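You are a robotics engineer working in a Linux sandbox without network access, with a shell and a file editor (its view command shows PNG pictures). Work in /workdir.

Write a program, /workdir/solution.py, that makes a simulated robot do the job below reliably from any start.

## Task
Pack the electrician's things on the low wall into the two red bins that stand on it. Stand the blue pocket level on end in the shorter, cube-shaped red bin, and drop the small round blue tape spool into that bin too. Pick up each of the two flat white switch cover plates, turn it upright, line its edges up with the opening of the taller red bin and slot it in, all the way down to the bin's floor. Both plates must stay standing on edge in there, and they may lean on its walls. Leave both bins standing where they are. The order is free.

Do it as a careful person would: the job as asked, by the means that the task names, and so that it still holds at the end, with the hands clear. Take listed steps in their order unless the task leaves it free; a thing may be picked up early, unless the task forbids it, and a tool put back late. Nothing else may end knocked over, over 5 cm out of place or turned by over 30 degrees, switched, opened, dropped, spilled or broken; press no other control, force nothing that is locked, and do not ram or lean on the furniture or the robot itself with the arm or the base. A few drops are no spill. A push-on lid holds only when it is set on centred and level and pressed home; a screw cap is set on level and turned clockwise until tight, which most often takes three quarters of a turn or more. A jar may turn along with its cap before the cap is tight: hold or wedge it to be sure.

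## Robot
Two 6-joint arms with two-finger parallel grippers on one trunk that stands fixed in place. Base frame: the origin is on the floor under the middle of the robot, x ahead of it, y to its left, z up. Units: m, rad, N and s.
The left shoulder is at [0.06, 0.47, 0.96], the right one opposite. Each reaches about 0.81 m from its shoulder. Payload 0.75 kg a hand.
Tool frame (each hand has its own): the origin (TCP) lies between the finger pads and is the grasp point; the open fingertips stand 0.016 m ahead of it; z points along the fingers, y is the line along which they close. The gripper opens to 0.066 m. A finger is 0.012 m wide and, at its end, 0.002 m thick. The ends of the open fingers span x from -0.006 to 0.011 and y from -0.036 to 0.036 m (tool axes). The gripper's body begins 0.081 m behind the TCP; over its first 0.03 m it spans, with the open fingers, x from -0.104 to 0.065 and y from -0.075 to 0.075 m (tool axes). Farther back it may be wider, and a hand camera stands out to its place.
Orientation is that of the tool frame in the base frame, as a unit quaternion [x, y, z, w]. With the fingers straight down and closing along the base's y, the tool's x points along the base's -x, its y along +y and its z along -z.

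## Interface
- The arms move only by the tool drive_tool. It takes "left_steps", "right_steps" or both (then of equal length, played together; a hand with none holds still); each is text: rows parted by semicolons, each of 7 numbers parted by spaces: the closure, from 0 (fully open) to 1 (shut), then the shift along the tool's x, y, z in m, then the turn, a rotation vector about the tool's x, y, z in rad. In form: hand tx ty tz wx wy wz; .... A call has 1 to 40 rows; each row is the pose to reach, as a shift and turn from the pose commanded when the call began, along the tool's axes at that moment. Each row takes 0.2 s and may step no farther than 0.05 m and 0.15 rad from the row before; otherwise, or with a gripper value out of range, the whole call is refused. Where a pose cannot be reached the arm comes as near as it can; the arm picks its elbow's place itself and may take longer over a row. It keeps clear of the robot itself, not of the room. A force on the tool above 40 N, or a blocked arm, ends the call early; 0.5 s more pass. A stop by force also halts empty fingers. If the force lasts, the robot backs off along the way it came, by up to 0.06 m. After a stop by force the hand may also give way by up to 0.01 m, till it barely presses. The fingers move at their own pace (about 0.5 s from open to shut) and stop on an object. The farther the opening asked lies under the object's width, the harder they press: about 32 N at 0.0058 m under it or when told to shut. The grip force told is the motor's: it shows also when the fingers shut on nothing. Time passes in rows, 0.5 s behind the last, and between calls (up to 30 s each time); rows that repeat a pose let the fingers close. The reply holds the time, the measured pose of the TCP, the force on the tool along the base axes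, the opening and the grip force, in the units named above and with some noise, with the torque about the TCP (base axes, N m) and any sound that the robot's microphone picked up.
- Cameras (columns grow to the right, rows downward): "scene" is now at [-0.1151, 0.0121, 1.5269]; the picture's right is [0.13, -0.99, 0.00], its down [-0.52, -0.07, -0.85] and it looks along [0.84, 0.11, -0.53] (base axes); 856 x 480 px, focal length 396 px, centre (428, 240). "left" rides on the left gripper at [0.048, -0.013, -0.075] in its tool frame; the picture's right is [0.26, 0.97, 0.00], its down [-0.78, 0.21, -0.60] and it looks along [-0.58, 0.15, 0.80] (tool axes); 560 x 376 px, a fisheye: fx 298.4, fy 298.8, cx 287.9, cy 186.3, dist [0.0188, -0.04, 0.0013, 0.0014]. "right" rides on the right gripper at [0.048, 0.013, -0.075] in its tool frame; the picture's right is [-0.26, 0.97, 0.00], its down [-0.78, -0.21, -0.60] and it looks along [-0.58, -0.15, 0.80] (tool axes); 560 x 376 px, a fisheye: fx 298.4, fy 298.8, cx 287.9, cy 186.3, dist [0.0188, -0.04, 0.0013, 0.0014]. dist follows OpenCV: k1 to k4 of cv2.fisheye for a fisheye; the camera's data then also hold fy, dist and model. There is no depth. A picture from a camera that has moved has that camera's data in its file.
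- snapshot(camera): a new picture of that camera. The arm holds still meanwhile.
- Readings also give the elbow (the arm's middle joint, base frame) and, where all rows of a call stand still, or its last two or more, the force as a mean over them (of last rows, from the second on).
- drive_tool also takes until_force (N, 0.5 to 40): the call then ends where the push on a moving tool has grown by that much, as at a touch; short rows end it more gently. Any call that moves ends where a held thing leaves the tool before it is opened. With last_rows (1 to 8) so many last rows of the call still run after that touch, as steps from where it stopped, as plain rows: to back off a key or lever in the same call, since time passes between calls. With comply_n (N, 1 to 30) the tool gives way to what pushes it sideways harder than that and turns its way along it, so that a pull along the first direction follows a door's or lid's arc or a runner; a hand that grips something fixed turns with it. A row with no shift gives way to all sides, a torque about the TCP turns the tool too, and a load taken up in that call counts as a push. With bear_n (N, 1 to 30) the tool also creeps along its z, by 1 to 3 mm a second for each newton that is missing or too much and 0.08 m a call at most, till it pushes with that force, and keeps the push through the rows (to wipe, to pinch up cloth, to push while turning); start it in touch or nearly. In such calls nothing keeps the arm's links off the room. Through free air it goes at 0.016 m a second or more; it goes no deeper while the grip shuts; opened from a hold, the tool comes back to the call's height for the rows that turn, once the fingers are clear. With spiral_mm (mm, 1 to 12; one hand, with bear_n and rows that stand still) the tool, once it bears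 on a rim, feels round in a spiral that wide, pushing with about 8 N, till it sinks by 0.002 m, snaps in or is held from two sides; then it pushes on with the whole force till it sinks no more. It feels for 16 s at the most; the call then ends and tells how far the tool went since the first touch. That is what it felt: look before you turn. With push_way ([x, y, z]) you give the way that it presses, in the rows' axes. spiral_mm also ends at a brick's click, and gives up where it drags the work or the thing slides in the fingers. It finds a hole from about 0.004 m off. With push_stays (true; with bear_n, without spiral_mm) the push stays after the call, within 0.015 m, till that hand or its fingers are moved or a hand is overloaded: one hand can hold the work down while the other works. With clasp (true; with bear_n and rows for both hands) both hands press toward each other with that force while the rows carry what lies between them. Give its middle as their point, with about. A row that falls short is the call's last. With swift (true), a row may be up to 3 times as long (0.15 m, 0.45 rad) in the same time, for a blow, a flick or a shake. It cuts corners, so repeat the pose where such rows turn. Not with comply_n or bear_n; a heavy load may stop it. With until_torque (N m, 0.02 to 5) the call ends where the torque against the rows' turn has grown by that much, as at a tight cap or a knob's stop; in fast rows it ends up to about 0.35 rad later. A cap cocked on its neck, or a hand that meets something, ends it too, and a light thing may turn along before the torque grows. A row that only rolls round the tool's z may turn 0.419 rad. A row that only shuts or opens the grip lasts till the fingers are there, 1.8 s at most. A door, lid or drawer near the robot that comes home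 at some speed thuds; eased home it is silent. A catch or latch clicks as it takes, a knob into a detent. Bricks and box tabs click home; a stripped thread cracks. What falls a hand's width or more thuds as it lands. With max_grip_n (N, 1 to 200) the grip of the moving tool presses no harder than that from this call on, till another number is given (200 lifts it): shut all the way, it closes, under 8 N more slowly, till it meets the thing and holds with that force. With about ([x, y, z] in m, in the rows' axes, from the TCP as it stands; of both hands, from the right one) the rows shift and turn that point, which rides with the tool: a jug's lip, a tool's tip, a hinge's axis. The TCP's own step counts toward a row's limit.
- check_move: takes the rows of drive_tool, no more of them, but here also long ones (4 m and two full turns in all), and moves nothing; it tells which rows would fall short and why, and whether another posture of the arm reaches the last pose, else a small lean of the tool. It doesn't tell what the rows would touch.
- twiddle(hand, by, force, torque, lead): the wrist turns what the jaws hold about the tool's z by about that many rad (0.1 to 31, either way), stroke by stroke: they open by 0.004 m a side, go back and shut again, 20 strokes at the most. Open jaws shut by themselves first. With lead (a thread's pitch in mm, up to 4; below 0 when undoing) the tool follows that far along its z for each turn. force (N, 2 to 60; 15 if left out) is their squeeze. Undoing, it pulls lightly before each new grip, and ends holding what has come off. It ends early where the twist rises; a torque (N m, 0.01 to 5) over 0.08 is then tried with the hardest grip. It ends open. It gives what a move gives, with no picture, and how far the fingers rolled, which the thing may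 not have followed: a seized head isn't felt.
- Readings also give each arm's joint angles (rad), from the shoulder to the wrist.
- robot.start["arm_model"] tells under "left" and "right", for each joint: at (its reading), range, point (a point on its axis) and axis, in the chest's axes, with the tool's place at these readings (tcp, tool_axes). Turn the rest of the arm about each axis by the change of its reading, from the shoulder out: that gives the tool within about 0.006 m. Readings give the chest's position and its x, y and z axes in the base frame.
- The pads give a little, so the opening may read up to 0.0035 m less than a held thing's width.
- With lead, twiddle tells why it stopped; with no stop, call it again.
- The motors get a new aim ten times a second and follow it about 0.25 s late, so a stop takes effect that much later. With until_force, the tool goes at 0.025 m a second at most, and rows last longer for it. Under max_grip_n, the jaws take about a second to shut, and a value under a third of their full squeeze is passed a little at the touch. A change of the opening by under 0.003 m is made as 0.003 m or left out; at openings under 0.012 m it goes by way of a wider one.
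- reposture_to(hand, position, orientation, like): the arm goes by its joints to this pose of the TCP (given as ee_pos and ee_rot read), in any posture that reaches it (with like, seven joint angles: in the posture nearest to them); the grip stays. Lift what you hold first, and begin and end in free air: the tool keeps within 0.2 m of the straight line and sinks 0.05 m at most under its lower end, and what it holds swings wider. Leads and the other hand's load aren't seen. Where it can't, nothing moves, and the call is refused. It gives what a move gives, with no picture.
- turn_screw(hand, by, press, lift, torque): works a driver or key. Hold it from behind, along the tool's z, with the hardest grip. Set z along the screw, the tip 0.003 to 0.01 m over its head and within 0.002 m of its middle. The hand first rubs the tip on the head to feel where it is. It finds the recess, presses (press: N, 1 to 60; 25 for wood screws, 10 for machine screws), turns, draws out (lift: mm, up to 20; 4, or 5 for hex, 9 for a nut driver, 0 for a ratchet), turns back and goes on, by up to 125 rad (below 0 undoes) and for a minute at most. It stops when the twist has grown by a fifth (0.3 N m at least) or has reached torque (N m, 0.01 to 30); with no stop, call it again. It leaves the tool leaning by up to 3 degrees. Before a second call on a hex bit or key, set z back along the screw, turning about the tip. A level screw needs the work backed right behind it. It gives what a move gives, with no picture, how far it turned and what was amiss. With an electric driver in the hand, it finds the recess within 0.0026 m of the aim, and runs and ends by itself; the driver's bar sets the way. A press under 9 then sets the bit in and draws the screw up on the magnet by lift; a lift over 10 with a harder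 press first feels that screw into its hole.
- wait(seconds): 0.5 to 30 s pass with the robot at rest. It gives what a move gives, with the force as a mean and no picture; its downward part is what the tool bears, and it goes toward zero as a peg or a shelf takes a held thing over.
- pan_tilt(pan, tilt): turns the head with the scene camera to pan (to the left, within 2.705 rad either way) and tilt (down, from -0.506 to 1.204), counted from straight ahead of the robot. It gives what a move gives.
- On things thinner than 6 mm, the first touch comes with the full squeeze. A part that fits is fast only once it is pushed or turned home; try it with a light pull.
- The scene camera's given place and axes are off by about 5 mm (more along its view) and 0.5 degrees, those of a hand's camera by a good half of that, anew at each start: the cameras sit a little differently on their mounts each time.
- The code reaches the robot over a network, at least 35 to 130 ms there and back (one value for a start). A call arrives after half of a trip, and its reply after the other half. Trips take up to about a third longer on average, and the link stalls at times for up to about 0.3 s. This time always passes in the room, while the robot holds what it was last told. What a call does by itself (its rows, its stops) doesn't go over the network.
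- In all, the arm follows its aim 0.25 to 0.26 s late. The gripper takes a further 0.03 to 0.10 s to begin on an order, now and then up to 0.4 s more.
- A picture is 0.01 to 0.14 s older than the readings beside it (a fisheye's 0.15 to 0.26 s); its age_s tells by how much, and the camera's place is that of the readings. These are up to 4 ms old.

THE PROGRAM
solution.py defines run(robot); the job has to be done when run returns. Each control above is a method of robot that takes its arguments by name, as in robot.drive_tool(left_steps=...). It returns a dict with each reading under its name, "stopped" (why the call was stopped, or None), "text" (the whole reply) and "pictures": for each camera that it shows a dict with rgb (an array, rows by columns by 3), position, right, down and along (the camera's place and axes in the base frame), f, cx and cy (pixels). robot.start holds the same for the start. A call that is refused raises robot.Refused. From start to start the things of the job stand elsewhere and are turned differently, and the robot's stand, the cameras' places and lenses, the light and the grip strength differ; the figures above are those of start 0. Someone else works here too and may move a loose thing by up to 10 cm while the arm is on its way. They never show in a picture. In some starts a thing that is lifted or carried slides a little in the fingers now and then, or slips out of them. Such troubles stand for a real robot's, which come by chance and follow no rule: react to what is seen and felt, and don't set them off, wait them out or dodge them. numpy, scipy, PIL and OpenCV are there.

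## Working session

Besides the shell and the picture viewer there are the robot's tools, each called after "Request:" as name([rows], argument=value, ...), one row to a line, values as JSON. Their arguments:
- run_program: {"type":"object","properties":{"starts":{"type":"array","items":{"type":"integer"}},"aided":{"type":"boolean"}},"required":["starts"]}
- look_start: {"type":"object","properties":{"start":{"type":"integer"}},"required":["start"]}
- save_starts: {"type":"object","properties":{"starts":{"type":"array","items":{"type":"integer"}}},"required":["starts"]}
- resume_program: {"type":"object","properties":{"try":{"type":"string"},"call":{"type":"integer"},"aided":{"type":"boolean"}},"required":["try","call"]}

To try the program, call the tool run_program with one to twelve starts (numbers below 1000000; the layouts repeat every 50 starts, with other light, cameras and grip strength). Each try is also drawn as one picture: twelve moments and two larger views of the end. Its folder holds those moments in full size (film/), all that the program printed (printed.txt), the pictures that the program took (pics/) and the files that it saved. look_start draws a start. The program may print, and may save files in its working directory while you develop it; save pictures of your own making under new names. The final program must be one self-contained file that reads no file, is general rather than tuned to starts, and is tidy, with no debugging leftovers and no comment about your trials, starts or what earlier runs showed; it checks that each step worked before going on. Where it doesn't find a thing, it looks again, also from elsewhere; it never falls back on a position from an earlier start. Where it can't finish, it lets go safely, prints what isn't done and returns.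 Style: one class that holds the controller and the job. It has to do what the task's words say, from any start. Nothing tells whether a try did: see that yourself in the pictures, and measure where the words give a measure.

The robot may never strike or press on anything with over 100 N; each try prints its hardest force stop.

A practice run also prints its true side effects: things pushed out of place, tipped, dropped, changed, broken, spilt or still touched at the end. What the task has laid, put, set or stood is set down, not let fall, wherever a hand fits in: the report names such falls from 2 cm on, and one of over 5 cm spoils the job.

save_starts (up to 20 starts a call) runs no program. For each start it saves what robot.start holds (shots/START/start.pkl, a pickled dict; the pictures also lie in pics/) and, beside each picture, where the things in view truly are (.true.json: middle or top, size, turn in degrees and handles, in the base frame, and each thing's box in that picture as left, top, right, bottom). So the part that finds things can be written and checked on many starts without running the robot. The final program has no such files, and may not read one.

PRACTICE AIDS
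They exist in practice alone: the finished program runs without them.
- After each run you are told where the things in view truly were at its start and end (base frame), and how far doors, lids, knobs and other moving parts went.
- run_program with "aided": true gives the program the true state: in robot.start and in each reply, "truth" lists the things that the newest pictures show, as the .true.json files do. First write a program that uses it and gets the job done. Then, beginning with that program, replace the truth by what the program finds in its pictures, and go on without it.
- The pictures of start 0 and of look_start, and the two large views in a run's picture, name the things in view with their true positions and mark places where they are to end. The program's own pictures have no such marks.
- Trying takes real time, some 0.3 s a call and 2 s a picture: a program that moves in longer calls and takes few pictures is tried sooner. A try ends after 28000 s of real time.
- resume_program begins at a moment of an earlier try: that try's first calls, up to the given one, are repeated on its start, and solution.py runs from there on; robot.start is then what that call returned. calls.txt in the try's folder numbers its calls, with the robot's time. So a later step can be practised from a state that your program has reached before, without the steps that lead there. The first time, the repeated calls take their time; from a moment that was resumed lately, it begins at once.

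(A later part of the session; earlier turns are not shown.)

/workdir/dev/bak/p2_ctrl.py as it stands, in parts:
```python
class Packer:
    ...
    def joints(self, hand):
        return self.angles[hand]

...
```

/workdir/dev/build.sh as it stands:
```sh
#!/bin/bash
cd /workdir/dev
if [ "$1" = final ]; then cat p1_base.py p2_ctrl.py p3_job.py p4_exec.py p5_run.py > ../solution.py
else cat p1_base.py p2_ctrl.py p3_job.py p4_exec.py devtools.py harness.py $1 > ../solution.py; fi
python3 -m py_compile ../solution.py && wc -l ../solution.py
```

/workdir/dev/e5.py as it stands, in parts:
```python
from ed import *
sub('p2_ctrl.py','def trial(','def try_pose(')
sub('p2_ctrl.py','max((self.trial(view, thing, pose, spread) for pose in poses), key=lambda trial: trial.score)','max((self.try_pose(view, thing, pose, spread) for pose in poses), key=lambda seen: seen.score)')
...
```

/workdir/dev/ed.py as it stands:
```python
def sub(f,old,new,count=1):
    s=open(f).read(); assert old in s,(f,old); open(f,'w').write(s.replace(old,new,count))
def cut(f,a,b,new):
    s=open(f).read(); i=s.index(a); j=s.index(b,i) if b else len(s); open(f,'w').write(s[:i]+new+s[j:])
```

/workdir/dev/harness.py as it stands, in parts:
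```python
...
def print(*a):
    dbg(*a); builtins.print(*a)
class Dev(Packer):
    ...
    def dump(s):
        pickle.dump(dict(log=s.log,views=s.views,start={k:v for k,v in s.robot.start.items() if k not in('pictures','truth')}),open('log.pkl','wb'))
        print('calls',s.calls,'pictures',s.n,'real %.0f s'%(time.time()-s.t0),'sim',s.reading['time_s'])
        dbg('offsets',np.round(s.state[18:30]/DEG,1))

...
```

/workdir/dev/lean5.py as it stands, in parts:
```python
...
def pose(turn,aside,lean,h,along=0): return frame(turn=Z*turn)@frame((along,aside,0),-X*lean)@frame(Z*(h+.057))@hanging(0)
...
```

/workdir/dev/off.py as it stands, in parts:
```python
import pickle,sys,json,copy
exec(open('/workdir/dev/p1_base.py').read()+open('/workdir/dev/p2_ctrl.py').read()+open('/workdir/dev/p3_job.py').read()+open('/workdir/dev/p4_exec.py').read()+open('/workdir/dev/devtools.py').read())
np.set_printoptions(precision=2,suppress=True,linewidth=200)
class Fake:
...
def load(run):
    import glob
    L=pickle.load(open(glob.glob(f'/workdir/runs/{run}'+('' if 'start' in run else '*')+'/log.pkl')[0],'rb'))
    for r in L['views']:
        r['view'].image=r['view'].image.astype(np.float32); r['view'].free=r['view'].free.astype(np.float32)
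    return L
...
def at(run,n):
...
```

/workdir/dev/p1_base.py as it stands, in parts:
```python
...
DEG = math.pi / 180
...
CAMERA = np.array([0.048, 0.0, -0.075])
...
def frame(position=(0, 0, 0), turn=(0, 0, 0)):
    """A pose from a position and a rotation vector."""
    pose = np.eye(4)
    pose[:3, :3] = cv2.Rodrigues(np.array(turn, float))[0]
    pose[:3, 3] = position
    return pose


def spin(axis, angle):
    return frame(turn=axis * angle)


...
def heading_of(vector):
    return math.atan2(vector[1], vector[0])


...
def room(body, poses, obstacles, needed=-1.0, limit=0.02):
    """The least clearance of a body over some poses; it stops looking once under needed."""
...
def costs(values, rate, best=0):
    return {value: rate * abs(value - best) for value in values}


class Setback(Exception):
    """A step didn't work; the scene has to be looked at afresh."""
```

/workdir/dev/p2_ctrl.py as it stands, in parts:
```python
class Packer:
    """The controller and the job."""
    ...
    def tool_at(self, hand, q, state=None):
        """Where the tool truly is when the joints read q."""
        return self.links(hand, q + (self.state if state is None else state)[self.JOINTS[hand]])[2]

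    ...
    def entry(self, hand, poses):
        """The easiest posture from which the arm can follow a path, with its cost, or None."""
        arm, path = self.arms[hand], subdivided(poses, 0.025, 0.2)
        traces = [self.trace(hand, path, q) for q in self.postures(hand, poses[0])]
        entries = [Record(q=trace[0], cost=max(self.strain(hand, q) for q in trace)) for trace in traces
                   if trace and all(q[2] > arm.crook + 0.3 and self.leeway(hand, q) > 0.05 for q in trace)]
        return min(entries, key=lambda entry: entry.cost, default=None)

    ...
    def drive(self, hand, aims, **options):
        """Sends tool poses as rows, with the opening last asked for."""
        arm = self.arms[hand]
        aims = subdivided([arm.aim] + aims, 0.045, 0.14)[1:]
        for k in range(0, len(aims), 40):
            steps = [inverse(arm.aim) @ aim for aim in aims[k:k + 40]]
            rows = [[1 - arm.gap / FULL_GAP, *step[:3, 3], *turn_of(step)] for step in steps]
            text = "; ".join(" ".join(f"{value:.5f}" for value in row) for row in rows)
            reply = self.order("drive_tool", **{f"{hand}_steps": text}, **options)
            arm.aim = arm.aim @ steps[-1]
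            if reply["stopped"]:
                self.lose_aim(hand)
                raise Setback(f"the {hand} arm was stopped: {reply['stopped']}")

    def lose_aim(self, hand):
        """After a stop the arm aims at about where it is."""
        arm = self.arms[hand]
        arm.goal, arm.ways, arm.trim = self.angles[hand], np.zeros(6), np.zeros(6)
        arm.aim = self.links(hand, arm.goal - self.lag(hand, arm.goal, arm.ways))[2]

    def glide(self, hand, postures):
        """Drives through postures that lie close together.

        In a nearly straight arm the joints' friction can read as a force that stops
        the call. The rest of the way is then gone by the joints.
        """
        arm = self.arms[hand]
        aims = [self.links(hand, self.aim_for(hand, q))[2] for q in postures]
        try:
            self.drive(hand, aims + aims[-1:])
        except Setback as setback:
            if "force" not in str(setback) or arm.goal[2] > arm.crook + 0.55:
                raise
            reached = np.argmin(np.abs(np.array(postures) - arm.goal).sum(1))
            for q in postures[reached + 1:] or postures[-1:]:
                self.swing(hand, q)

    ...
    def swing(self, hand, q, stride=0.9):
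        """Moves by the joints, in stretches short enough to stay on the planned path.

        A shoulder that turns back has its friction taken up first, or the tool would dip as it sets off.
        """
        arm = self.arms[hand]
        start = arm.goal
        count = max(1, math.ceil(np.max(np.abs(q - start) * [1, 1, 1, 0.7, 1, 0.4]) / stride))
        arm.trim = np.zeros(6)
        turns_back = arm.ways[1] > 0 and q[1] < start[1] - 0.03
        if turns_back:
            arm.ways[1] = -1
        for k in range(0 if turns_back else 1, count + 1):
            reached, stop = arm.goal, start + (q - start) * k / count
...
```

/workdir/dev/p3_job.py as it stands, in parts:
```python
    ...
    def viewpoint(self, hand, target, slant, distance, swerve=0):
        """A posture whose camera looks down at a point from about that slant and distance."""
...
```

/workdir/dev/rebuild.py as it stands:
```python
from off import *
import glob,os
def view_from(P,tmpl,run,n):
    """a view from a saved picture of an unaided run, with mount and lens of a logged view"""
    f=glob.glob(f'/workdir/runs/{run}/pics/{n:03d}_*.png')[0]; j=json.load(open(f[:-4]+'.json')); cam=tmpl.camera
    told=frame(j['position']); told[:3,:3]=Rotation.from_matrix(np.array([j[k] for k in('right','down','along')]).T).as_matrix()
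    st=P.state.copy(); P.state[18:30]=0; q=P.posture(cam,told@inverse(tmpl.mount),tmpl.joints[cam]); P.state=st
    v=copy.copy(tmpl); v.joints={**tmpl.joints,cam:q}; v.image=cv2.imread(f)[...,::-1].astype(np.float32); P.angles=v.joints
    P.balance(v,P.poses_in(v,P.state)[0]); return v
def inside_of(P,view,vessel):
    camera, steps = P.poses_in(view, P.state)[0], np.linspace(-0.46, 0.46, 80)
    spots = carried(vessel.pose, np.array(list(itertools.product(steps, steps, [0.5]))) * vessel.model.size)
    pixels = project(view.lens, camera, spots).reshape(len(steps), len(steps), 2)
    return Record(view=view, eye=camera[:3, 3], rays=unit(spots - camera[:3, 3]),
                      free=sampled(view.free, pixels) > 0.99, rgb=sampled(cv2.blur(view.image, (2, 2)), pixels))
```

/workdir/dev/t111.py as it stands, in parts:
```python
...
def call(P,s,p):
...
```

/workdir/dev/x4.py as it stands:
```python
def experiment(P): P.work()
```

```bash
cd /workdir/runs/072_start604; python3 - <<'E'
import cv2,numpy as np,json
a=cv2.imread('film/02_71s.png'); print(a.shape)
fs=['042_left','046_left','063_left','080_left']
ims=[cv2.imread(f'pics/{f}.png') for f in fs]
for f in fs: j=json.load(open(f'pics/{f}.json')); print(f,j['position'],j['along'])
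g=lambda i:(255*(i/255.)**.7).astype(np.uint8)
top=np.hstack([g(cv2.resize(a,(1120,int(a.shape[0]*1120/a.shape[1]))))])
cv2.imwrite('/tmp/a.png',np.vstack([top,g(np.hstack(ims[:2])),g(np.hstack(ims[2:]))]))
E
cd ../../dev; sed -n 1,182p p3_job.py
```

```text
(400, 640, 3)
042_left [0.522, 0.1597, 0.9582] [0.3816, -0.8078, -0.4494]
046_left [0.5262, 0.148, 0.9339] [0.3807, -0.8086, -0.4486]
063_left [0.5622, 0.0593, 1.0788] [-0.0892, 0.1311, -0.9874]
080_left [0.5617, 0.0596, 1.078] [-0.0947, 0.1419, -0.9854]

    # ------------------------------------------------------------ planning

    def passage(self, hand, poses, gap, obstacles, needed, **notes):
        """Rates a path of the hand by its clearance and by the strain of the arm."""
        if not all(self.postures(hand, pose) for pose in poses):
            return None
        space = room(hand_model(hand, round(gap * 1000)), poses[::-1], obstacles, needed)
        entry = space > needed and self.entry(hand, poses)
        return entry and Record(hand=hand, poses=poses, gap=gap, clearance=space, q=entry.q, cost=entry.cost, **notes)

    def viewpoint(self, hand, target, slant, distance, swerve=0):
        """A posture whose camera looks down at a point from about that slant and distance."""
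        obstacles, heading = self.obstacles(), heading_of(target - self.arms[hand].shoulder)
        model = hand_model(hand, round(FULL_GAP * 1000))

        def rate(choice, _):
            turned, slanted, roll, away = choice
            pose = (frame(target) @ pointing(heading + turned * DEG, slanted * DEG, roll * DEG)
                    @ frame(-Z * away, Y * 25 * DEG) @ frame(-CAMERA))
            entry = self.entry(hand, [pose])
            return entry and Record(q=entry.q, cost=entry.cost, clearance=room(model, [pose], obstacles, limit=0.05))

        best = best_of(choices(costs((swerve - 25, swerve, swerve + 25), 0.0002, swerve),
                               costs(range(slant, slant + 50, 8), 0.0005, slant),
                               costs((0, -90, 90, -150, 150), 0.00001),
                               costs((distance - 0.03, distance, distance + 0.04), 0.1, distance)), rate, 0.05, 0.02)
        if not best:
            raise Setback(f"the {hand} hand finds no place to look from")
        return best.q

    def toward(self, hand, pose):
        """The level direction from a shoulder to a pose."""
        return unit((pose[:3, 3] - self.arms[hand].shoulder) * [1, 1, 0])

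    def stand_off(self, hand, pose, shift):
        """A shifted tool pose that leans toward the robot as far as the arm's reach needs."""
        back, arm = np.cross(self.toward(hand, pose), Z), self.arms[hand]
        for lean in range(0, 21, 4):
            moved = frame(pose[:3, 3] + shift, back * lean * DEG) @ frame(-pose[:3, 3]) @ pose
            if np.linalg.norm(moved[:3, 3] - moved[:3, 2] * arm.palm - arm.shoulder) < 0.965 * (arm.upper + arm.fore):
                break
        return moved

    def plan_standing(self, hand, grip):
        """How to lower the level, held like this, past the cube bin's rim and on into a far corner."""
        obstacles, (length, width, thick) = self.obstacles(self.level), self.level.model.size
        floor = frame(Z * (BIN_FLOOR - self.cube.model.size[2] / 2))
        half = self.cube.model.size[0] / 2 - 0.005 - BIN_WALL - 0.005
        corners = {corner: 0.004 * (1 - unit(self.cube.pose[:3, :2] @ corner) @ self.toward(hand, self.cube.pose))
                   for corner in itertools.product((-1, 1), repeat=2)}

        def rate(choice, needed):
            corner, turn = choice
            foot = np.abs(spin(Z, turn * DEG)[:2, :2]) @ [width / 2, thick / 2]
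            path = [floor @ frame((*(corner * (half - foot) * out), length / 2 + height)) @ hanging(turn * DEG)
                    for out, height in ((0.5, 0.11), (0.5, 0.07), (0.85, 0.03), (1, 0))]
            poses = [self.cube.pose @ pose @ inverse(grip) for pose in path]
            poses.append(poses[-1] @ frame(-Z * 0.06))
            return self.passage(hand, poses, width + 0.02, obstacles, needed, path=path)

        turns = {turn: 0.003 * (turn % 90 > 0) for turn in range(0, 360, 30)}
        return best_of(choices(corners, turns), rate, 0.012, 0.003)

    def plan_level(self, hand):
        """A grip across the level, toward the end that will be its top."""
        obstacles = self.obstacles(self.level, wall=False)
        wall = placed(WALL, frame(-Z * 0.008) @ self.wall.pose)
        obstacles, standing = joined([obstacles, wall]), {}

        def rate(choice, needed):
            end, cant, up, tilt, roll = choice
            hold = frame((-up, 0, 0.0002 * abs(cant) - 0.003)) @ pointing(0, tilt * DEG, roll * DEG) @ frame(-FINGERTIP)
            grasp = self.level.pose @ spin(Z, end * DEG) @ spin(X, cant * DEG) @ hold
            poses = [self.stand_off(hand, grasp, -0.06 * grasp[:3, 2]), grasp]
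            pick = self.passage(hand, poses, FULL_GAP, obstacles, needed, end=spin(Z, end * DEG))
            if pick and choice[2:] not in standing:
                standing[choice[2:]] = self.plan_standing(hand, inverse(hold))
            if pick and standing[choice[2:]]:
                pick.cost += 0.012 - standing[choice[2:]].score
                return pick
            return None

        return best_of(choices({0: 0, 180: 0}, costs((0, -6, 6, -12, 12), 0.0003),
                               costs((0.015, 0.025, 0.035, 0.045, 0.06), 0.1, 0.025),
                               costs((0, 15, 30, 45), 0.00005, 30), {0: 0, 180: 0.003}), rate, 0.012, 0.003)

    def plan_hoist(self, hand):
        """How to raise the level till it has room to turn, without stretching the arm.

        It is kept flat and along the wall, where it would stay if it fell.
        """
        arm, grip, obstacles = self.arms[hand], self.level.pose, self.obstacles()
        body = joined([hand_model(hand, 32), placed(self.level.model.body, grip)])
        start = self.tool_at(hand, arm.goal)
        middle = carried(start, grip[:3, 3])
        askew = wrapped(math.pi / 2 - heading_of(start[:3, :3] @ grip[:3, 0]), math.pi)
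        aside = self.wall.pose[0, 3] + WALL_WIDTH / 2 - middle[0]
        rise = WALL_TOP + self.cube.model.size[2] + 0.04 - middle[2]

        def rate(choice, _):
            along, *shares = choice
            lined_up = [frame(middle + X * aside * share + Y * along, Z * askew * share) @ frame(-middle) @ start
                        for share in shares]
            poses = [self.stand_off(hand, pose, Z * rise * part) for pose, part in zip(lined_up, (0.25, 1))]
            path = subdivided([start, *poses], 0.016, 0.1)[1:]
            trace = self.trace(hand, path, arm.goal)
            return trace and Record(poses=poses, clearance=room(body, path, obstacles),
                                    cost=0.03 * max(0, 0.5 + arm.crook - min(q[2] for q in trace)))

        return best_of(choices(costs((0, -0.02, 0.02, 0.04), 0.03), costs((1, 0.5, 0), 0.002, 1),
                               costs((1, 0.7, 0.4, 0), 0.006, 1)), rate, 0.012, 0.003)

    def plan_spool(self, hand, lying, least=0.003):
        """A grip across the middle of the spool, lying at a pose, with the fingertips above its lower flange."""
        wall = placed(WALL, self.wall.pose)
        obstacles = joined([self.obstacles(self.spool, wall=False), placed(wall, frame(-Z * 0.006))])
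        heading = heading_of(lying[:3, 3] - self.arms[hand].shoulder)

        def rate(choice, needed):
            swerve, tilt = choice
            tip = frame((0.007 * math.tan(tilt * DEG), 0, 0.006 * math.sin(tilt * DEG) - 0.0025))
            hold = tip @ pointing(0, tilt * DEG) @ frame(-FINGERTIP)
            grasp = frame(lying[:3, 3], Z * (heading + swerve * DEG)) @ hold
            poses = [self.stand_off(hand, grasp, -0.05 * grasp[:3, 2]), grasp]
            plan = self.passage(hand, poses, FULL_GAP, obstacles, needed, end=np.eye(4))
            if plan:
                plan.clearance = min(plan.clearance, room(palm_model(hand), poses, wall))
            return plan

        return best_of(choices(costs(range(-75, 76, 5), 0.00003),
                               costs((0, 10, 20, 30, 38, 45, 50, 54, 58, 62), 0.00008, 10)), rate, 0.01, least)

    def plan_laying(self, hand, insets, alongs, for_other=False):
        """How to lay the load on the wall, at the best of some places; if asked, within the other hand's reach.

        It is laid flat, or with one end first where the hand would else meet the wall.
        """
        load, things = self.held(hand), self.obstacles(wall=False)
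        obstacles = joined([things, placed(WALL, frame(-Z * 0.009) @ self.wall.pose)])
        gap = min(FULL_GAP, self.reading[f"{hand}_finger_gap"] + 0.025)

        def rate(choice, needed):
            inset, along, swerve, tip = choice
            spot = np.array([self.wall.pose[0, 3] + inset, along, WALL_TOP + load.model.size[2] / 2])
            lying = frame(spot, Z * swerve * DEG) @ frame(turn=turn_of(load.lay_at))
            tipped = frame(spot, np.cross(Z, lying[:3, :3] @ load.pose[2, :3]) * tip * DEG) @ frame(-spot) @ lying
            tipped[2, 3] += WALL_TOP - placed(load.model.body, tipped).points[:, 2].min()
            down = tipped @ inverse(load.pose)
            poses = [self.stand_off(hand, down, Z * 0.04), down, self.stand_off(hand, down, -0.045 * down[:3, 2])]
            plan = self.passage(hand, poses, gap, obstacles, needed,
                                path=[inverse(self.wall.pose) @ pose @ load.pose for pose in poses[:2]])
            pickup = plan and (self.plan_spool(other_hand(hand), frame(spot), needed) if for_other else plan)
            if pickup:
                plan.clearance = min(plan.clearance, pickup.clearance, room(load.model.body, [lying], things))
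                plan.cost += pickup.cost
            return pickup and plan

        return best_of(choices(insets, alongs, costs(range(-45, 46, 15), 0.00002), costs((0, 25, 45), 0.0004)),
                       rate, 0.008, 0.002)

    def plan_carry(self, hand):
        """Where to bring the spool, low along the wall, before it rises to the cube bin's rim."""
        arm, grip, obstacles = self.arms[hand], self.spool.pose, self.obstacles()
        body = joined([hand_model(hand, 52), placed(self.spool.model.body, grip)])
        beside = self.place(self.spool)[1, 3] - self.cube.pose[1, 3]

        def rate(choice, _):
            away, swerve = choice
            spot = np.array([self.wall.pose[0, 3] + WALL_WIDTH / 2, self.cube.pose[1, 3] + math.copysign(away, beside),
                             WALL_TOP + 0.04])
            turn = pointing(heading_of(spot - arm.shoulder) + swerve * DEG, math.acos(min(1.0, abs(grip[2, 2]))))
            pose = frame(spot - turn[:3, :3] @ grip[:3, 3]) @ turn
            q = self.posture(hand, pose, arm.goal)
            return q is not None and Record(q=q, clearance=room(body, [pose], obstacles, limit=0.03),
                                            cost=self.strain(hand, q))

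        aways = costs([away for away in (0.12, 0.14, 0.16, 0.19) if away < abs(beside) - 0.04], 0.1)
        return best_of(choices(aways, costs(range(-45, 46, 15), 0.00003)), rate, 0.03, 0.012)

    def plan_drop(self, hand):
        """How to bring the spool as far down into the cube bin as the fingers fit, beside the level."""
```

View /tmp/a.png

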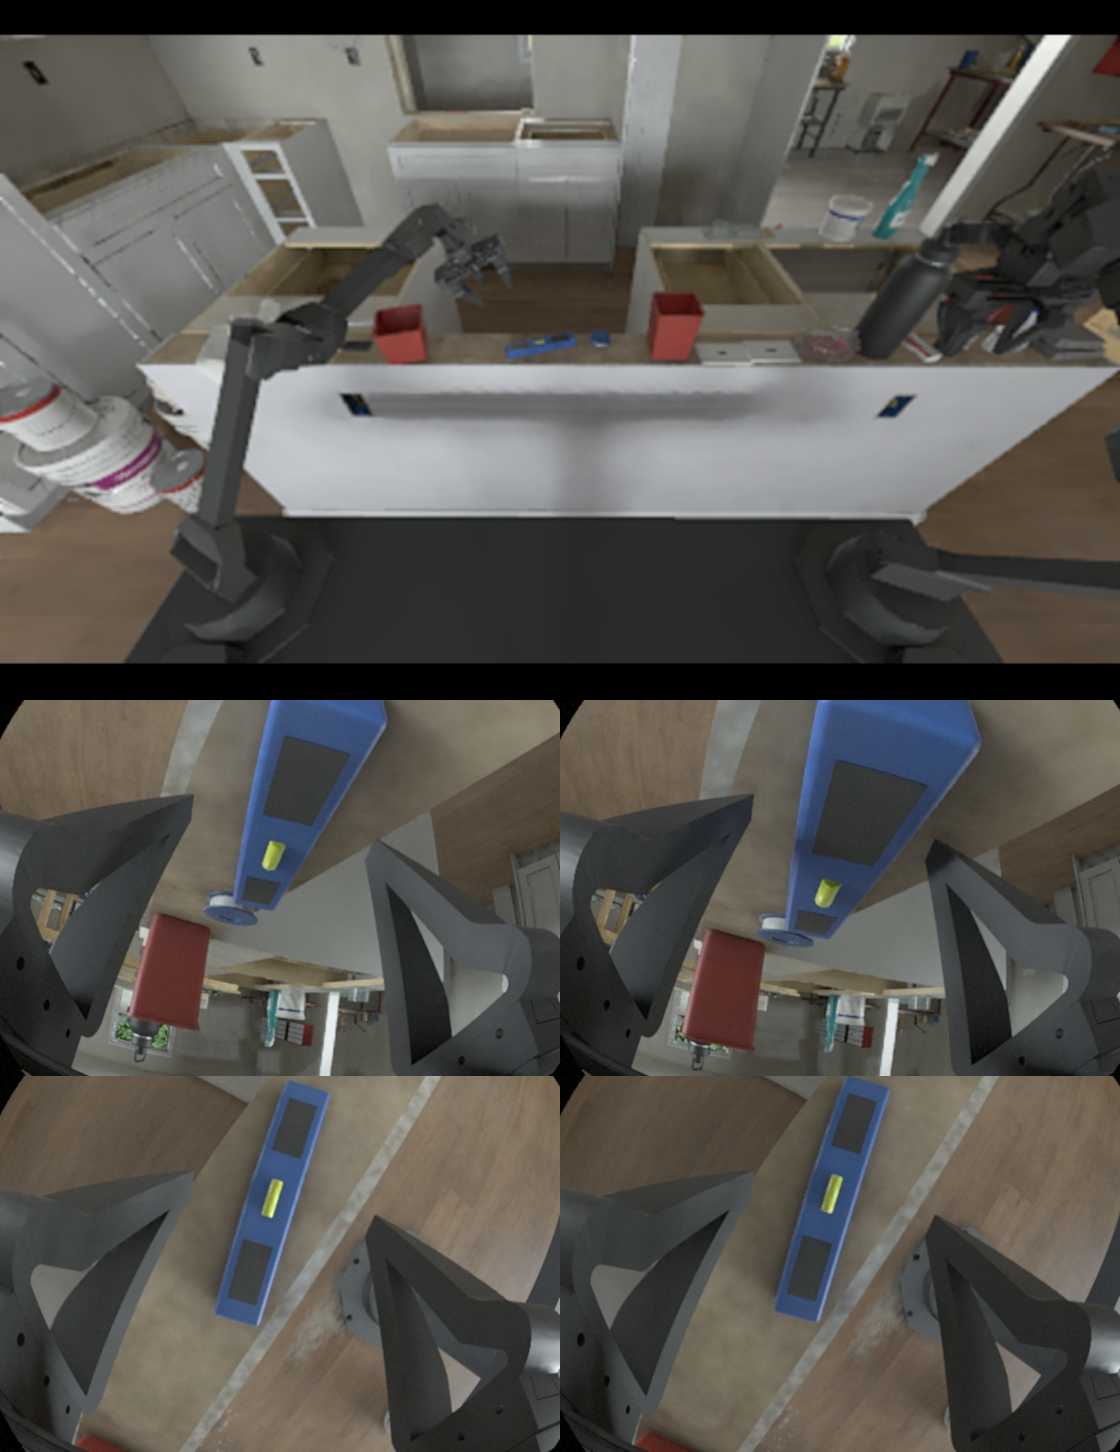

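```bash
cd /workdir/dev; cat > t113.py <<'E'
from rebuild import *
runs=sorted(r for r in glob.glob('../runs/0*') if r.split('/')[-1]>='033' and os.path.exists(r+'/log.pkl'))
res=[]
for run in runs[int(sys.argv[1])::2]:
    try: L=pickle.load(open(run+'/log.pkl','rb'))
    except Exception: continue
    P=Packer(Fake(L['start'])); prev=L['start']
    for e in L['log']:
        r=e['reply']
        if 'left_ee_pos' not in r: continue
        a=e['args']; h=a.get('hand') or ('left' if 'left_steps' in a else 'right' if 'right_steps' in a else None)
        if h:
            c=P.arms[h].crook
            res.append(dict(run=run.split('/')[-1],n=e['n'],c=e['control'],h=h,b0=prev[h+'_joint angles'][3]-c,b1=r[h+'_joint angles'][3]-c,bg=e['goal'][h][2]-c,F=float(np.linalg.norm(r[h+'_contact_force'])),stop=r['stopped'],w0=prev[h+'_joint angles'][5],w1=r[h+'_joint angles'][5],z=r[h+'_ee_pos'][2],held=e['held'][h]))
        prev=r
json.dump(res,open(f'/tmp/frc{sys.argv[1]}.json','w'))
E
export OMP_NUM_THREADS=1 OPENBLAS_NUM_THREADS=1; (python3 t113.py 0 > /tmp/s0.txt 2>&1 &  python3 t113.py 1 > /tmp/s1.txt 2>&1; wait); cat /tmp/s0.txt /tmp/s1.txt | head -5; python3 - <<'E'
import json,numpy as np
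R=json.load(open('/tmp/frc0.json'))+json.load(open('/tmp/frc1.json'))
print(len(R))
edges=[0,.2,.3,.35,.4,.45,.5,.6,.7,.8,1,1.3,3]
for a,b in zip(edges,edges[1:]):
    S=[r for r in R if a<=min(r['b0'],r['b1'])<b]; F=[r['F'] for r in R if a<=r['b1']<b]
    st=[r for r in S if r['stop'] and 'force' in r['stop']]
    print(a,b,len(S),'stops R/D',sum(r['c']=='reposture_to' for r in st),sum(r['c']=='drive_tool' for r in st),'F',np.round(np.percentile(F,[50,90,99,100])) if F else '')
for r in R:
    if r['stop'] and 'force' in r['stop']: print(r['run'],r['n'],r['c'][:3],r['h'],'b %.2f->%.2f goal %.2f wrist %.2f->%.2f z %.3f'%(r['b0'],r['b1'],r['bg'],r['w0'],r['w1'],r['z']),r['held'])
E
```

```text
19537
0 0.2 51 stops R/D 0 0 F [22. 30. 32. 32.]
0.2 0.3 155 stops R/D 0 1 F [23. 33. 36. 37.]
0.3 0.35 208 stops R/D 1 9 F [29. 35. 40. 41.]
0.35 0.4 206 stops R/D 1 4 F [25. 34. 38. 39.]
0.4 0.45 269 stops R/D 3 3 F [29. 36. 39. 39.]
0.45 0.5 415 stops R/D 0 1 F [29. 35. 37. 39.]
0.5 0.6 1572 stops R/D 0 0 F [25. 34. 37. 39.]
0.6 0.7 1732 stops R/D 0 0 F [24. 32. 36. 38.]
0.7 0.8 1399 stops R/D 0 0 F [24. 29. 32. 34.]
0.8 1 3113 stops R/D 0 0 F [20. 26. 29. 31.]
1 1.3 4340 stops R/D 0 0 F [16. 22. 25. 27.]
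1.3 3 6077 stops R/D 0 0 F [13. 18. 21. 32.]
036_start172 292 dri right b 0.31->0.36 goal 0.43 wrist 1.50->1.46 z 1.014 True
036_start172 296 dri right b 0.31->0.42 goal 0.44 wrist 1.49->1.42 z 1.080 True
036_start172 298 dri right b 0.42->0.43 goal 0.44 wrist 1.42->1.42 z 1.079 True
036_start172 521 dri right b 0.38->0.41 goal 0.39 wrist 1.39->1.37 z 1.137 True
036_start172 570 dri right b 0.34->0.46 goal 0.45 wrist 1.45->1.36 z 0.995 True
036_start172 574 dri right b 0.33->0.35 goal 0.44 wrist 1.45->1.44 z 1.061 True
036_start172 576 dri right b 0.34->0.39 goal 0.44 wrist 1.44->1.41 z 1.065 True
036_start172 578 dri right b 0.39->0.41 goal 0.44 wrist 1.41->1.39 z 1.076 True
036_start172 580 dri right b 0.42->0.43 goal 0.44 wrist 1.39->1.38 z 1.075 True
037_start179 32 rep left b 0.44->0.50 goal 0.53 wrist 1.67->1.68 z 1.034 True
063_start510 278 dri right b 0.43->0.45 goal 0.61 wrist 1.35->1.34 z 1.026 False
066_start539 55 dri left b 0.75->0.33 goal 0.36 wrist 1.38->1.66 z 0.977 True
066_start539 56 rep left b 0.33->0.36 goal 0.34 wrist 1.66->1.65 z 0.998 True
066_start539 58 dri left b 0.36->0.41 goal 0.59 wrist 1.65->1.61 z 1.000 True
066_start539 59 rep left b 0.41->0.48 goal 0.48 wrist 1.61->1.56 z 1.001 True
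066_start539 61 dri left b 0.48->0.54 goal 0.59 wrist 1.56->1.51 z 1.002 True
066_start539 260 dri right b 0.35->0.37 goal 0.54 wrist 1.50->1.49 z 1.017 False
036_start167 83 dri left b 0.32->0.40 goal 0.57 wrist 0.79->0.72 z 0.900 True
037_start167 82 dri left b 0.34->0.41 goal 0.57 wrist 0.79->0.72 z 0.896 True
039_start37 96 dri left b 0.30->0.38 goal 0.55 wrist 0.80->0.73 z 0.895 True
039_start37 98 rep left b 0.43->0.45 goal 0.50 wrist 0.68->0.67 z 0.905 True
043_start84 175 dri right b 0.32->0.37 goal 0.59 wrist 1.35->1.32 z 0.993 False
043_start84 176 rep right b 0.37->0.45 goal 0.46 wrist 1.32->1.24 z 1.004 False
```

```bash
cd /workdir/dev; python3 - <<'E'
from ed import *
sub('p1_base.py','''WOOD = ''','''STRAIGHT = 0.55  # An elbow bent less than this counts as nearly straight.
WOOD = ''')
f='p2_ctrl.py'
sub(f,'''    def glide(self, hand, postures):
        """Drives through postures that lie close together.

        In a nearly straight arm the joints' friction can read as a force that stops
        the call. The rest of the way is then gone by the joints.
        """
''','''    def false_stop(self, hand, why):
        """In a nearly straight arm the joints' friction can read as a force that stops a call."""
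        return "force" in why and self.arms[hand].goal[2] < self.arms[hand].crook + STRAIGHT

    def glide(self, hand, postures):
        """Drives through postures that lie close together; after a false stop it goes on by the joints."""
''')
sub(f,'''            if "force" not in str(setback) or arm.goal[2] > arm.crook + 0.55:
''','''            if not self.false_stop(hand, str(setback)):
''')
sub(f,'''        A shoulder that turns back has its friction taken up first, or the tool would dip as it sets off.
''','''        A shoulder that turns back has its friction taken up first, or the tool would dip as it sets off.
        After a false stop it goes on, as long as it makes headway.
''')
sub(f,'''            if reply["stopped"]:
                self.lose_aim(hand)
                raise Setback(f"the {hand} arm was stopped: {reply['stopped']}")

    def hops''','''            if reply["stopped"]:
                self.lose_aim(hand)
                headway = np.abs(stop - reached).sum() - np.abs(stop - arm.goal).sum()
                if headway < 0.03 or not self.false_stop(hand, reply["stopped"]):
                    raise Setback(f"the {hand} arm was stopped: {reply['stopped']}")
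                self.swing(hand, stop, stride)

    def hops''')
f='p3_job.py'
sub(f,'''        """A posture whose camera looks down at a point from about that slant and distance."""
        obstacles, heading = self.obstacles(), heading_of(target - self.arms[hand].shoulder)
''','''        """A posture with the elbow bent whose camera looks down at a point from about that slant and distance."""
        obstacles, heading = self.obstacles(), heading_of(target - self.arms[hand].shoulder)
''')
sub(f,'''            return entry and Record(q=entry.q, cost=entry.cost, clearance=room(model, [pose], obstacles, limit=0.05))
''','''            if not entry or entry.q[2] < self.arms[hand].crook + STRAIGHT:
                return None
            return Record(q=entry.q, cost=entry.cost, clearance=room(model, [pose], obstacles, limit=0.05))
''')
sub(f,'costs(range(slant, slant + 50, 8), 0.0005, slant)','costs(range(slant, slant + 53, 4), 0.0005, slant)')
E
cat > t114.py <<'E'
from rebuild import *
import time
src=open('bak/p3_job_c15.py').read()
ns={}; exec(open('p1_base.py').read(),ns); exec(open('p2_ctrl.py').read()+src,ns); Old=ns['Packer']
def slant(P,h,q):
    T=P.tool_at(h,q)@frame(CAMERA)@spin(Y,-25*DEG); return math.acos(-T[2,2])/DEG
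for run in ('047_start128','047_start29','047_start48','047_start90','063_start54','066_start539','039_start37','044_start251'):
    L=load(run); P,v=at(L,4); out=[]
    for h,t,s,d,sw in (('right',P.tall.pose[:3,3]+Z*.04,0,.18,0),('left',P.cube.pose[:3,3]+Z*.04,0,.18,0),('left',P.level.pose[:3,3],5,.2,0),('left',(P.level.pose[:3,3]+P.cube.pose[:3,3])/2,5,.24,15),('right',(P.plates[0].pose[:3,3]+P.tall.pose[:3,3])/2,5,.24,15),('left',np.array([.6,.04,.883]),5,.2,0)):
        a=Old.viewpoint(P,h,t,s,d,sw); t0=time.time(); b=P.viewpoint(h,t,s,d,sw); c=P.arms[h].crook
        out.append('%.0f°/%.2f>%.0f°/%.2f %.1fs'%(slant(P,h,a),a[2]-c,slant(P,h,b),b[2]-c,time.time()-t0))
    print(run,' | '.join(out))
E
python3 t114.py
```

```text
047_start128 24°/0.47>28°/0.72 0.0s | 0°/1.06>0°/1.06 0.0s | 5°/0.93>5°/0.93 0.0s | 5°/0.92>5°/0.92 0.0s | 13°/0.64>13°/0.64 0.0s | 53°/0.89>57°/1.03 0.3s
047_start29 16°/0.39>20°/0.67 0.0s | 0°/0.62>0°/0.62 0.0s | 5°/0.75>5°/0.75 0.0s | 5°/0.56>5°/0.56 0.0s | 5°/0.48>5°/0.89 0.0s | 37°/1.12>37°/1.12 0.2s
047_start48 24°/0.76>24°/0.76 0.0s | 0°/0.50>0°/1.14 0.0s | 5°/0.64>5°/0.64 0.0s | 5°/0.86>5°/0.86 0.0s | 5°/0.77>5°/0.77 0.0s | 53°/0.92>41°/1.21 0.3s
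047_start90 24°/0.75>24°/0.75 0.0s | 0°/0.51>0°/1.15 0.0s | 5°/0.61>5°/0.61 0.0s | 5°/0.87>5°/0.87 0.0s | 5°/0.84>5°/0.84 0.0s | 29°/0.89>29°/0.89 0.1s
063_start54 0°/0.61>0°/0.61 0.0s | 0°/0.53>0°/1.16 0.0s | 5°/0.79>5°/0.79 0.0s | 5°/0.59>5°/0.59 0.0s | 5°/0.47>5°/1.18 0.0s | 13°/0.62>13°/0.62 0.0s
066_start539 8°/0.53>12°/0.76 0.0s | 0°/0.58>0°/0.58 0.0s | 5°/1.14>5°/1.14 0.0s | 5°/0.85>5°/0.85 0.0s | 5°/0.75>5°/0.75 0.0s | 13°/0.62>13°/0.62 0.0s
039_start37 8°/0.63>8°/0.63 0.0s | 0°/1.09>0°/1.09 0.0s | 5°/1.09>5°/1.09 0.0s | 5°/0.71>5°/0.71 0.0s | 5°/0.85>5°/0.85 0.0s | 13°/0.62>13°/0.62 0.0s
044_start251 8°/0.74>8°/0.74 0.0s | 0°/0.58>0°/0.58 0.0s | 5°/0.47>5°/1.17 0.0s | 5°/0.84>5°/0.84 0.0s | 5°/0.76>5°/0.76 0.0s | 13°/0.62>13°/0.62 0.0s
```

```bash
cd /workdir/dev; ./build.sh x4.py
```

```text
2212 ../solution.py
```

Request:
run_program(starts=[604,539,622,128,179,90], aided=true)

```text
start 604: the program ran to its end; ended at 487 s after 375 calls; force stops 0; side effects: none; picture: runs/073_start604/film.png
truly, at the start (base frame, m): pocket level middle [0.59, 0.138, 0.883], turned 106.0 degrees; thread tape spool middle [0.598, -0.091, 0.878], turned -3.0 degrees; switch cover plate middle [0.55, -0.38, 0.875], turned -90.0 degrees; switch cover plate middle [0.56, -0.497, 0.875], turned -90.0 degrees; tall parts bin middle [0.57, -0.25, 0.939], turned -90.0 degrees; parts bin middle [0.561, 0.372, 0.919], turned 15.0 degrees; shed door key middle [0.531, 0.569, 0.873], turned to -0.0 degrees (shut -22.0, open 22.0); key bunch middle [0.57, 0.507, 0.879], turned -90.0 degrees; side door key middle [0.57, 0.589, 0.873], turned to 0.0 degrees (shut -22.0, open 22.0); front door key middle [0.609, 0.569, 0.873], turned to 0.0 degrees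 (shut -22.0, open 22.0)
truly, at the end (base frame, m): pocket level middle [0.593, 0.358, 0.961], turned 15.0 degrees; parts bin top [0.561, 0.372, 0.876], turned 15.0 degrees; thread tape spool middle [0.55, 0.382, 0.882], turned 9.0 degrees; switch cover plate middle [0.569, -0.253, 0.933], turned -30.0 degrees; tall parts bin top [0.571, -0.249, 0.876], turned -90.0 degrees; switch cover plate middle [0.586, -0.253, 0.933], turned 0.0 degrees; bottle cap middle [0.575, -0.741, 1.162], turned -90.0 degrees; shed door key middle [0.531, 0.569, 0.873], turned to -0.0 degrees (shut -22.0, open 22.0); steel water bottle middle [0.575, -0.741, 0.997], turned -90.0 degrees; sealed wire nut pack middle [0.564, -0.626, 0.906], turned -100.0 degrees; key bunch middle [0.57, 0.507, 0.879], turned -90.0 degrees; side door key middle [0.57, 0.589, 0.873], turned to 0.0 degrees (shut -22.0, open 22.0); parts bin middle [0.561, 0.372, 0.919], turned 15.0 degrees; front door key middle [0.609, 0.569, 0.873], turned to 0.0 degrees (shut -22.0, open 22.0)
truly, parts that move: shed door key turns from -22 (shut) to 22 (open) degrees: -0 at the start, -0 to -0 on the way, -0 at the end; side door key turns from -22 (shut) to 22 (open) degrees: 0 at the start, 0 to 0 on the way, 0 at the end; front door key turns from -22 (shut) to 22 (open) degrees: 0 at the start, 0 to 0 on the way, 0 at the end
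calls 375 pictures 83 real 493 s sim 487.2

start 539: the program ran to its end; ended at 471 s after 370 calls; force stops 0; side effects: none; picture: runs/073_start539/film.png
truly, at the start (base frame, m): pocket level middle [0.569, 0.185, 0.883], turned 41.0 degrees; thread tape spool middle [0.549, 0.017, 0.878], turned -96.0 degrees; switch cover plate middle [0.55, -0.33, 0.875], turned -90.0 degrees; switch cover plate middle [0.56, -0.447, 0.875], turned -90.0 degrees; tall parts bin middle [0.582, -0.142, 0.939], turned 98.0 degrees
truly, at the end (base frame, m): pocket level middle [0.599, 0.396, 0.961], turned 141.0 degrees; parts bin top [0.57, 0.42, 0.876], turned -90.0 degrees; thread tape spool middle [0.559, 0.429, 0.882], turned -88.0 degrees; switch cover plate middle [0.579, -0.151, 0.933], turned 23.0 degrees; tall parts bin top [0.582, -0.146, 0.876], turned 99.0 degrees; bottle cap middle [0.575, -0.69, 1.162], turned -90.0 degrees; steel water bottle middle [0.575, -0.69, 0.997], turned -90.0 degrees; shed door key middle [0.531, 0.619, 0.873], turned to -0.0 degrees (shut -22.0, open 22.0); sealed wire nut pack middle [0.564, -0.576, 0.906], turned -100.0 degrees; parts bin middle [0.57, 0.42, 0.919], turned -90.0 degrees; key bunch middle [0.57, 0.557, 0.879], turned -90.0 degrees; side door key middle [0.57, 0.639, 0.873], turned to 0.0 degrees (shut -22.0, open 22.0)
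truly, parts that move: shed door key turns from -22 (shut) to 22 (open) degrees: -0 at the start, -0 to -0 on the way, -0 at the end; side door key turns from -22 (shut) to 22 (open) degrees: 0 at the start, 0 to 0 on the way, 0 at the end; front door key turns from -22 (shut) to 22 (open) degrees: 0 at the start, 0 to 0 on the way, 0 at the end
calls 370 pictures 85 real 490 s sim 470.8

start 622: the program ran to its end; ended at 450 s after 377 calls; force stops 0; side effects: none; picture: runs/073_start622/film.png
truly, at the start (base frame, m): pocket level middle [0.555, 0.202, 0.883], turned 58.0 degrees; thread tape spool middle [0.574, 0.037, 0.878], turned -86.0 degrees; switch cover plate middle [0.555, -0.291, 0.875], turned -100.0 degrees; switch cover plate middle [0.56, -0.447, 0.875], turned -90.0 degrees; tall parts bin middle [0.566, -0.138, 0.939], turned 109.0 degrees; shed door key middle [0.531, 0.619, 0.873], turned to -0.0 degrees (shut -22.0, open 22.0); side door key middle [0.57, 0.639, 0.873], turned to 0.0 degrees (shut -22.0, open 22.0); key bunch middle [0.57, 0.557, 0.879], turned -90.0 degrees
truly, at the end (base frame, m): pocket level middle [0.608, 0.365, 0.961], turned -147.0 degrees; parts bin top [0.573, 0.367, 0.876], turned 40.0 degrees; thread tape spool middle [0.559, 0.362, 0.882], turned -65.0 degrees; switch cover plate middle [0.566, -0.14, 0.933], turned -107.0 degrees; tall parts bin top [0.566, -0.138, 0.876], turned 109.0 degrees; switch cover plate middle [0.572, -0.156, 0.933], turned -70.0 degrees; bottle cap middle [0.575, -0.69, 1.162], turned -90.0 degrees; steel water bottle middle [0.575, -0.69, 0.997], turned -90.0 degrees; sealed wire nut pack middle [0.564, -0.576, 0.906], turned -100.0 degrees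; shed door key middle [0.531, 0.619, 0.873], turned to -0.0 degrees (shut -22.0, open 22.0); key bunch middle [0.57, 0.557, 0.879], turned -90.0 degrees; side door key middle [0.57, 0.639, 0.873], turned to 0.0 degrees (shut -22.0, open 22.0); parts bin middle [0.573, 0.367, 0.919], turned 40.0 degrees
truly, parts that move: shed door key turns from -22 (shut) to 22 (open) degrees: -0 at the start, -0 to -0 on the way, -0 at the end; side door key turns from -22 (shut) to 22 (open) degrees: 0 at the start, 0 to 0 on the way, 0 at the end; front door key turns from -22 (shut) to 22 (open) degrees: 0 at the start, 0 to 0 on the way, 0 at the end
Setback: the spool isn't where it was
calls 377 pictures 78 real 488 s sim 449.7

start 128: the program ran to its end; ended at 342 s after 263 calls; force stops 0; side effects: none; picture: runs/073_start128/film.png
truly, at the start (base frame, m): pocket level middle [0.568, 0.386, 0.883], turned -141.0 degrees; thread tape spool middle [0.583, 0.144, 0.878], turned 174.0 degrees; switch cover plate middle [0.578, -0.133, 0.875], turned -156.0 degrees; switch cover plate middle [0.571, -0.344, 0.875], turned 172.0 degrees; bottle cap middle [0.575, -0.59, 1.162], turned -90.0 degrees; steel water bottle middle [0.575, -0.59, 0.997], turned -90.0 degrees; sealed wire nut pack middle [0.564, -0.476, 0.906], turned -100.0 degrees; tall parts bin middle [0.586, 0.027, 0.939], turned -80.0 degrees; parts bin middle [0.585, 0.53, 0.919], turned 177.0 degrees
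truly, at the end (base frame, m): pocket level middle [0.611, 0.552, 0.961], turned 35.0 degrees; parts bin top [0.584, 0.529, 0.876], turned 177.0 degrees; thread tape spool middle [0.571, 0.52, 0.882], turned -117.0 degrees; switch cover plate middle [0.589, 0.025, 0.933], turned 73.0 degrees; bottle cap middle [0.575, -0.59, 1.162], turned -90.0 degrees; steel water bottle middle [0.575, -0.59, 0.997], turned -90.0 degrees; sealed wire nut pack middle [0.564, -0.476, 0.906], turned -100.0 degrees; parts bin middle [0.584, 0.529, 0.919], turned 177.0 degrees; shed door key middle [0.531, 0.719, 0.873], turned to -0.0 degrees (shut -22.0, open 22.0); key bunch middle [0.57, 0.657, 0.879], turned -90.0 degrees; brad box middle [0.575, -0.782, 0.939], turned -62.0 degrees; pin nail box middle [0.585, -0.7, 0.881], turned 10.0 degrees
truly, parts that move: shed door key turns from -22 (shut) to 22 (open) degrees: -0 at the start, -0 to -0 on the way, -0 at the end; front door key turns from -22 (shut) to 22 (open) degrees: 0 at the start, 0 to 0 on the way, 0 at the end; side door key turns from -22 (shut) to 22 (open) degrees: 0 at the start, 0 to 0 on the way, 0 at the end
calls 263 pictures 54 real 354 s sim 341.9

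start 179: the program ran to its end; ended at 609 s after 479 calls; force stops 0; side effects: none; picture: runs/073_start179/film.png
truly, at the start (base frame, m): pocket level middle [0.568, 0.273, 0.883], turned -133.0 degrees; thread tape spool middle [0.581, 0.12, 0.878], turned -47.0 degrees; switch cover plate middle [0.55, -0.28, 0.875], turned -90.0 degrees; switch cover plate middle [0.56, -0.397, 0.875], turned -90.0 degrees; bottle cap middle [0.575, -0.64, 1.162], turned -90.0 degrees; steel water bottle middle [0.575, -0.64, 0.997], turned -90.0 degrees; sealed wire nut pack middle [0.564, -0.526, 0.906], turned -100.0 degrees; tall parts bin middle [0.564, -0.014, 0.939], turned 134.0 degrees
truly, at the end (base frame, m): pocket level middle [0.592, 0.512, 0.961], turned 45.0 degrees; parts bin top [0.567, 0.487, 0.876], turned 84.0 degrees; thread tape spool middle [0.557, 0.478, 0.882], turned 19.0 degrees; switch cover plate middle [0.563, -0.011, 0.933], turned -44.0 degrees; switch cover plate middle [0.584, -0.031, 0.932], turned 132.0 degrees; bottle cap middle [0.575, -0.64, 1.162], turned -90.0 degrees; steel water bottle middle [0.575, -0.64, 0.997], turned -90.0 degrees; parts bin middle [0.567, 0.487, 0.919], turned 84.0 degrees; sealed wire nut pack middle [0.564, -0.526, 0.906], turned -100.0 degrees; shed door key middle [0.531, 0.669, 0.873], turned to -0.0 degrees (shut -22.0, open 22.0); key bunch middle [0.57, 0.607, 0.879], turned -90.0 degrees; side door key middle [0.57, 0.689, 0.873], turned to 0.0 degrees (shut -22.0, open 22.0)
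truly, parts that move: shed door key turns from -22 (shut) to 22 (open) degrees: -0 at the start, -0 to -0 on the way, -0 at the end; side door key turns from -22 (shut) to 22 (open) degrees: 0 at the start, 0 to 0 on the way, 0 at the end; front door key turns from -22 (shut) to 22 (open) degrees: 0 at the start, 0 to 0 on the way, 0 at the end
Setback: the spool isn't where it was
Setback: the right hand finds no way to reach the tall bin
Setback: the second plate can't be slotted in as it is held
calls 479 pictures 105 real 635 s sim 608.6

start 90: the program ran to its end; ended at 365 s after 298 calls; force stops 0; side effects: none; picture: runs/073_start90/film.png
truly, at the start (base frame, m): pocket level middle [0.578, 0.257, 0.883], turned 69.0 degrees; thread tape spool middle [0.544, 0.09, 0.878], turned 106.0 degrees; switch cover plate middle [0.577, -0.282, 0.875], turned -171.0 degrees; switch cover plate middle [0.56, -0.397, 0.875], turned -90.0 degrees; bottle cap middle [0.575, -0.64, 1.162], turned -90.0 degrees; steel water bottle middle [0.575, -0.64, 0.997], turned -90.0 degrees; sealed wire nut pack middle [0.564, -0.526, 0.906], turned -100.0 degrees; shed door key middle [0.531, 0.669, 0.873], turned to -0.0 degrees (shut -22.0, open 22.0); side door key middle [0.57, 0.689, 0.873], turned to 0.0 degrees (shut -22.0, open 22.0); key bunch middle [0.57, 0.607, 0.879], turned -90.0 degrees
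truly, at the end (base frame, m): pocket level middle [0.61, 0.493, 0.961], turned -106.0 degrees; parts bin top [0.579, 0.474, 0.876], turned 70.0 degrees; thread tape spool middle [0.566, 0.464, 0.882], turned 176.0 degrees; switch cover plate middle [0.583, -0.004, 0.933], turned -78.0 degrees; tall parts bin top [0.584, -0.005, 0.876], turned -176.0 degrees; switch cover plate middle [0.579, -0.016, 0.933], turned -84.0 degrees; bottle cap middle [0.575, -0.64, 1.162], turned -90.0 degrees; steel water bottle middle [0.575, -0.64, 0.997], turned -90.0 degrees; sealed wire nut pack middle [0.564, -0.526, 0.906], turned -100.0 degrees; parts bin middle [0.579, 0.474, 0.919], turned 70.0 degrees; shed door key middle [0.531, 0.669, 0.873], turned to -0.0 degrees (shut -22.0, open 22.0); key bunch middle [0.57, 0.607, 0.879], turned -90.0 degrees; side door key middle [0.57, 0.689, 0.873], turned to 0.0 degrees (shut -22.0, open 22.0)
truly, parts that move: shed door key turns from -22 (shut) to 22 (open) degrees: -0 at the start, -0 to -0 on the way, -0 at the end; side door key turns from -22 (shut) to 22 (open) degrees: 0 at the start, 0 to 0 on the way, 0 at the end; front door key turns from -22 (shut) to 22 (open) degrees: 0 at the start, 0 to 0 on the way, 0 at the end
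calls 298 pictures 65 real 376 s sim 365.3
```

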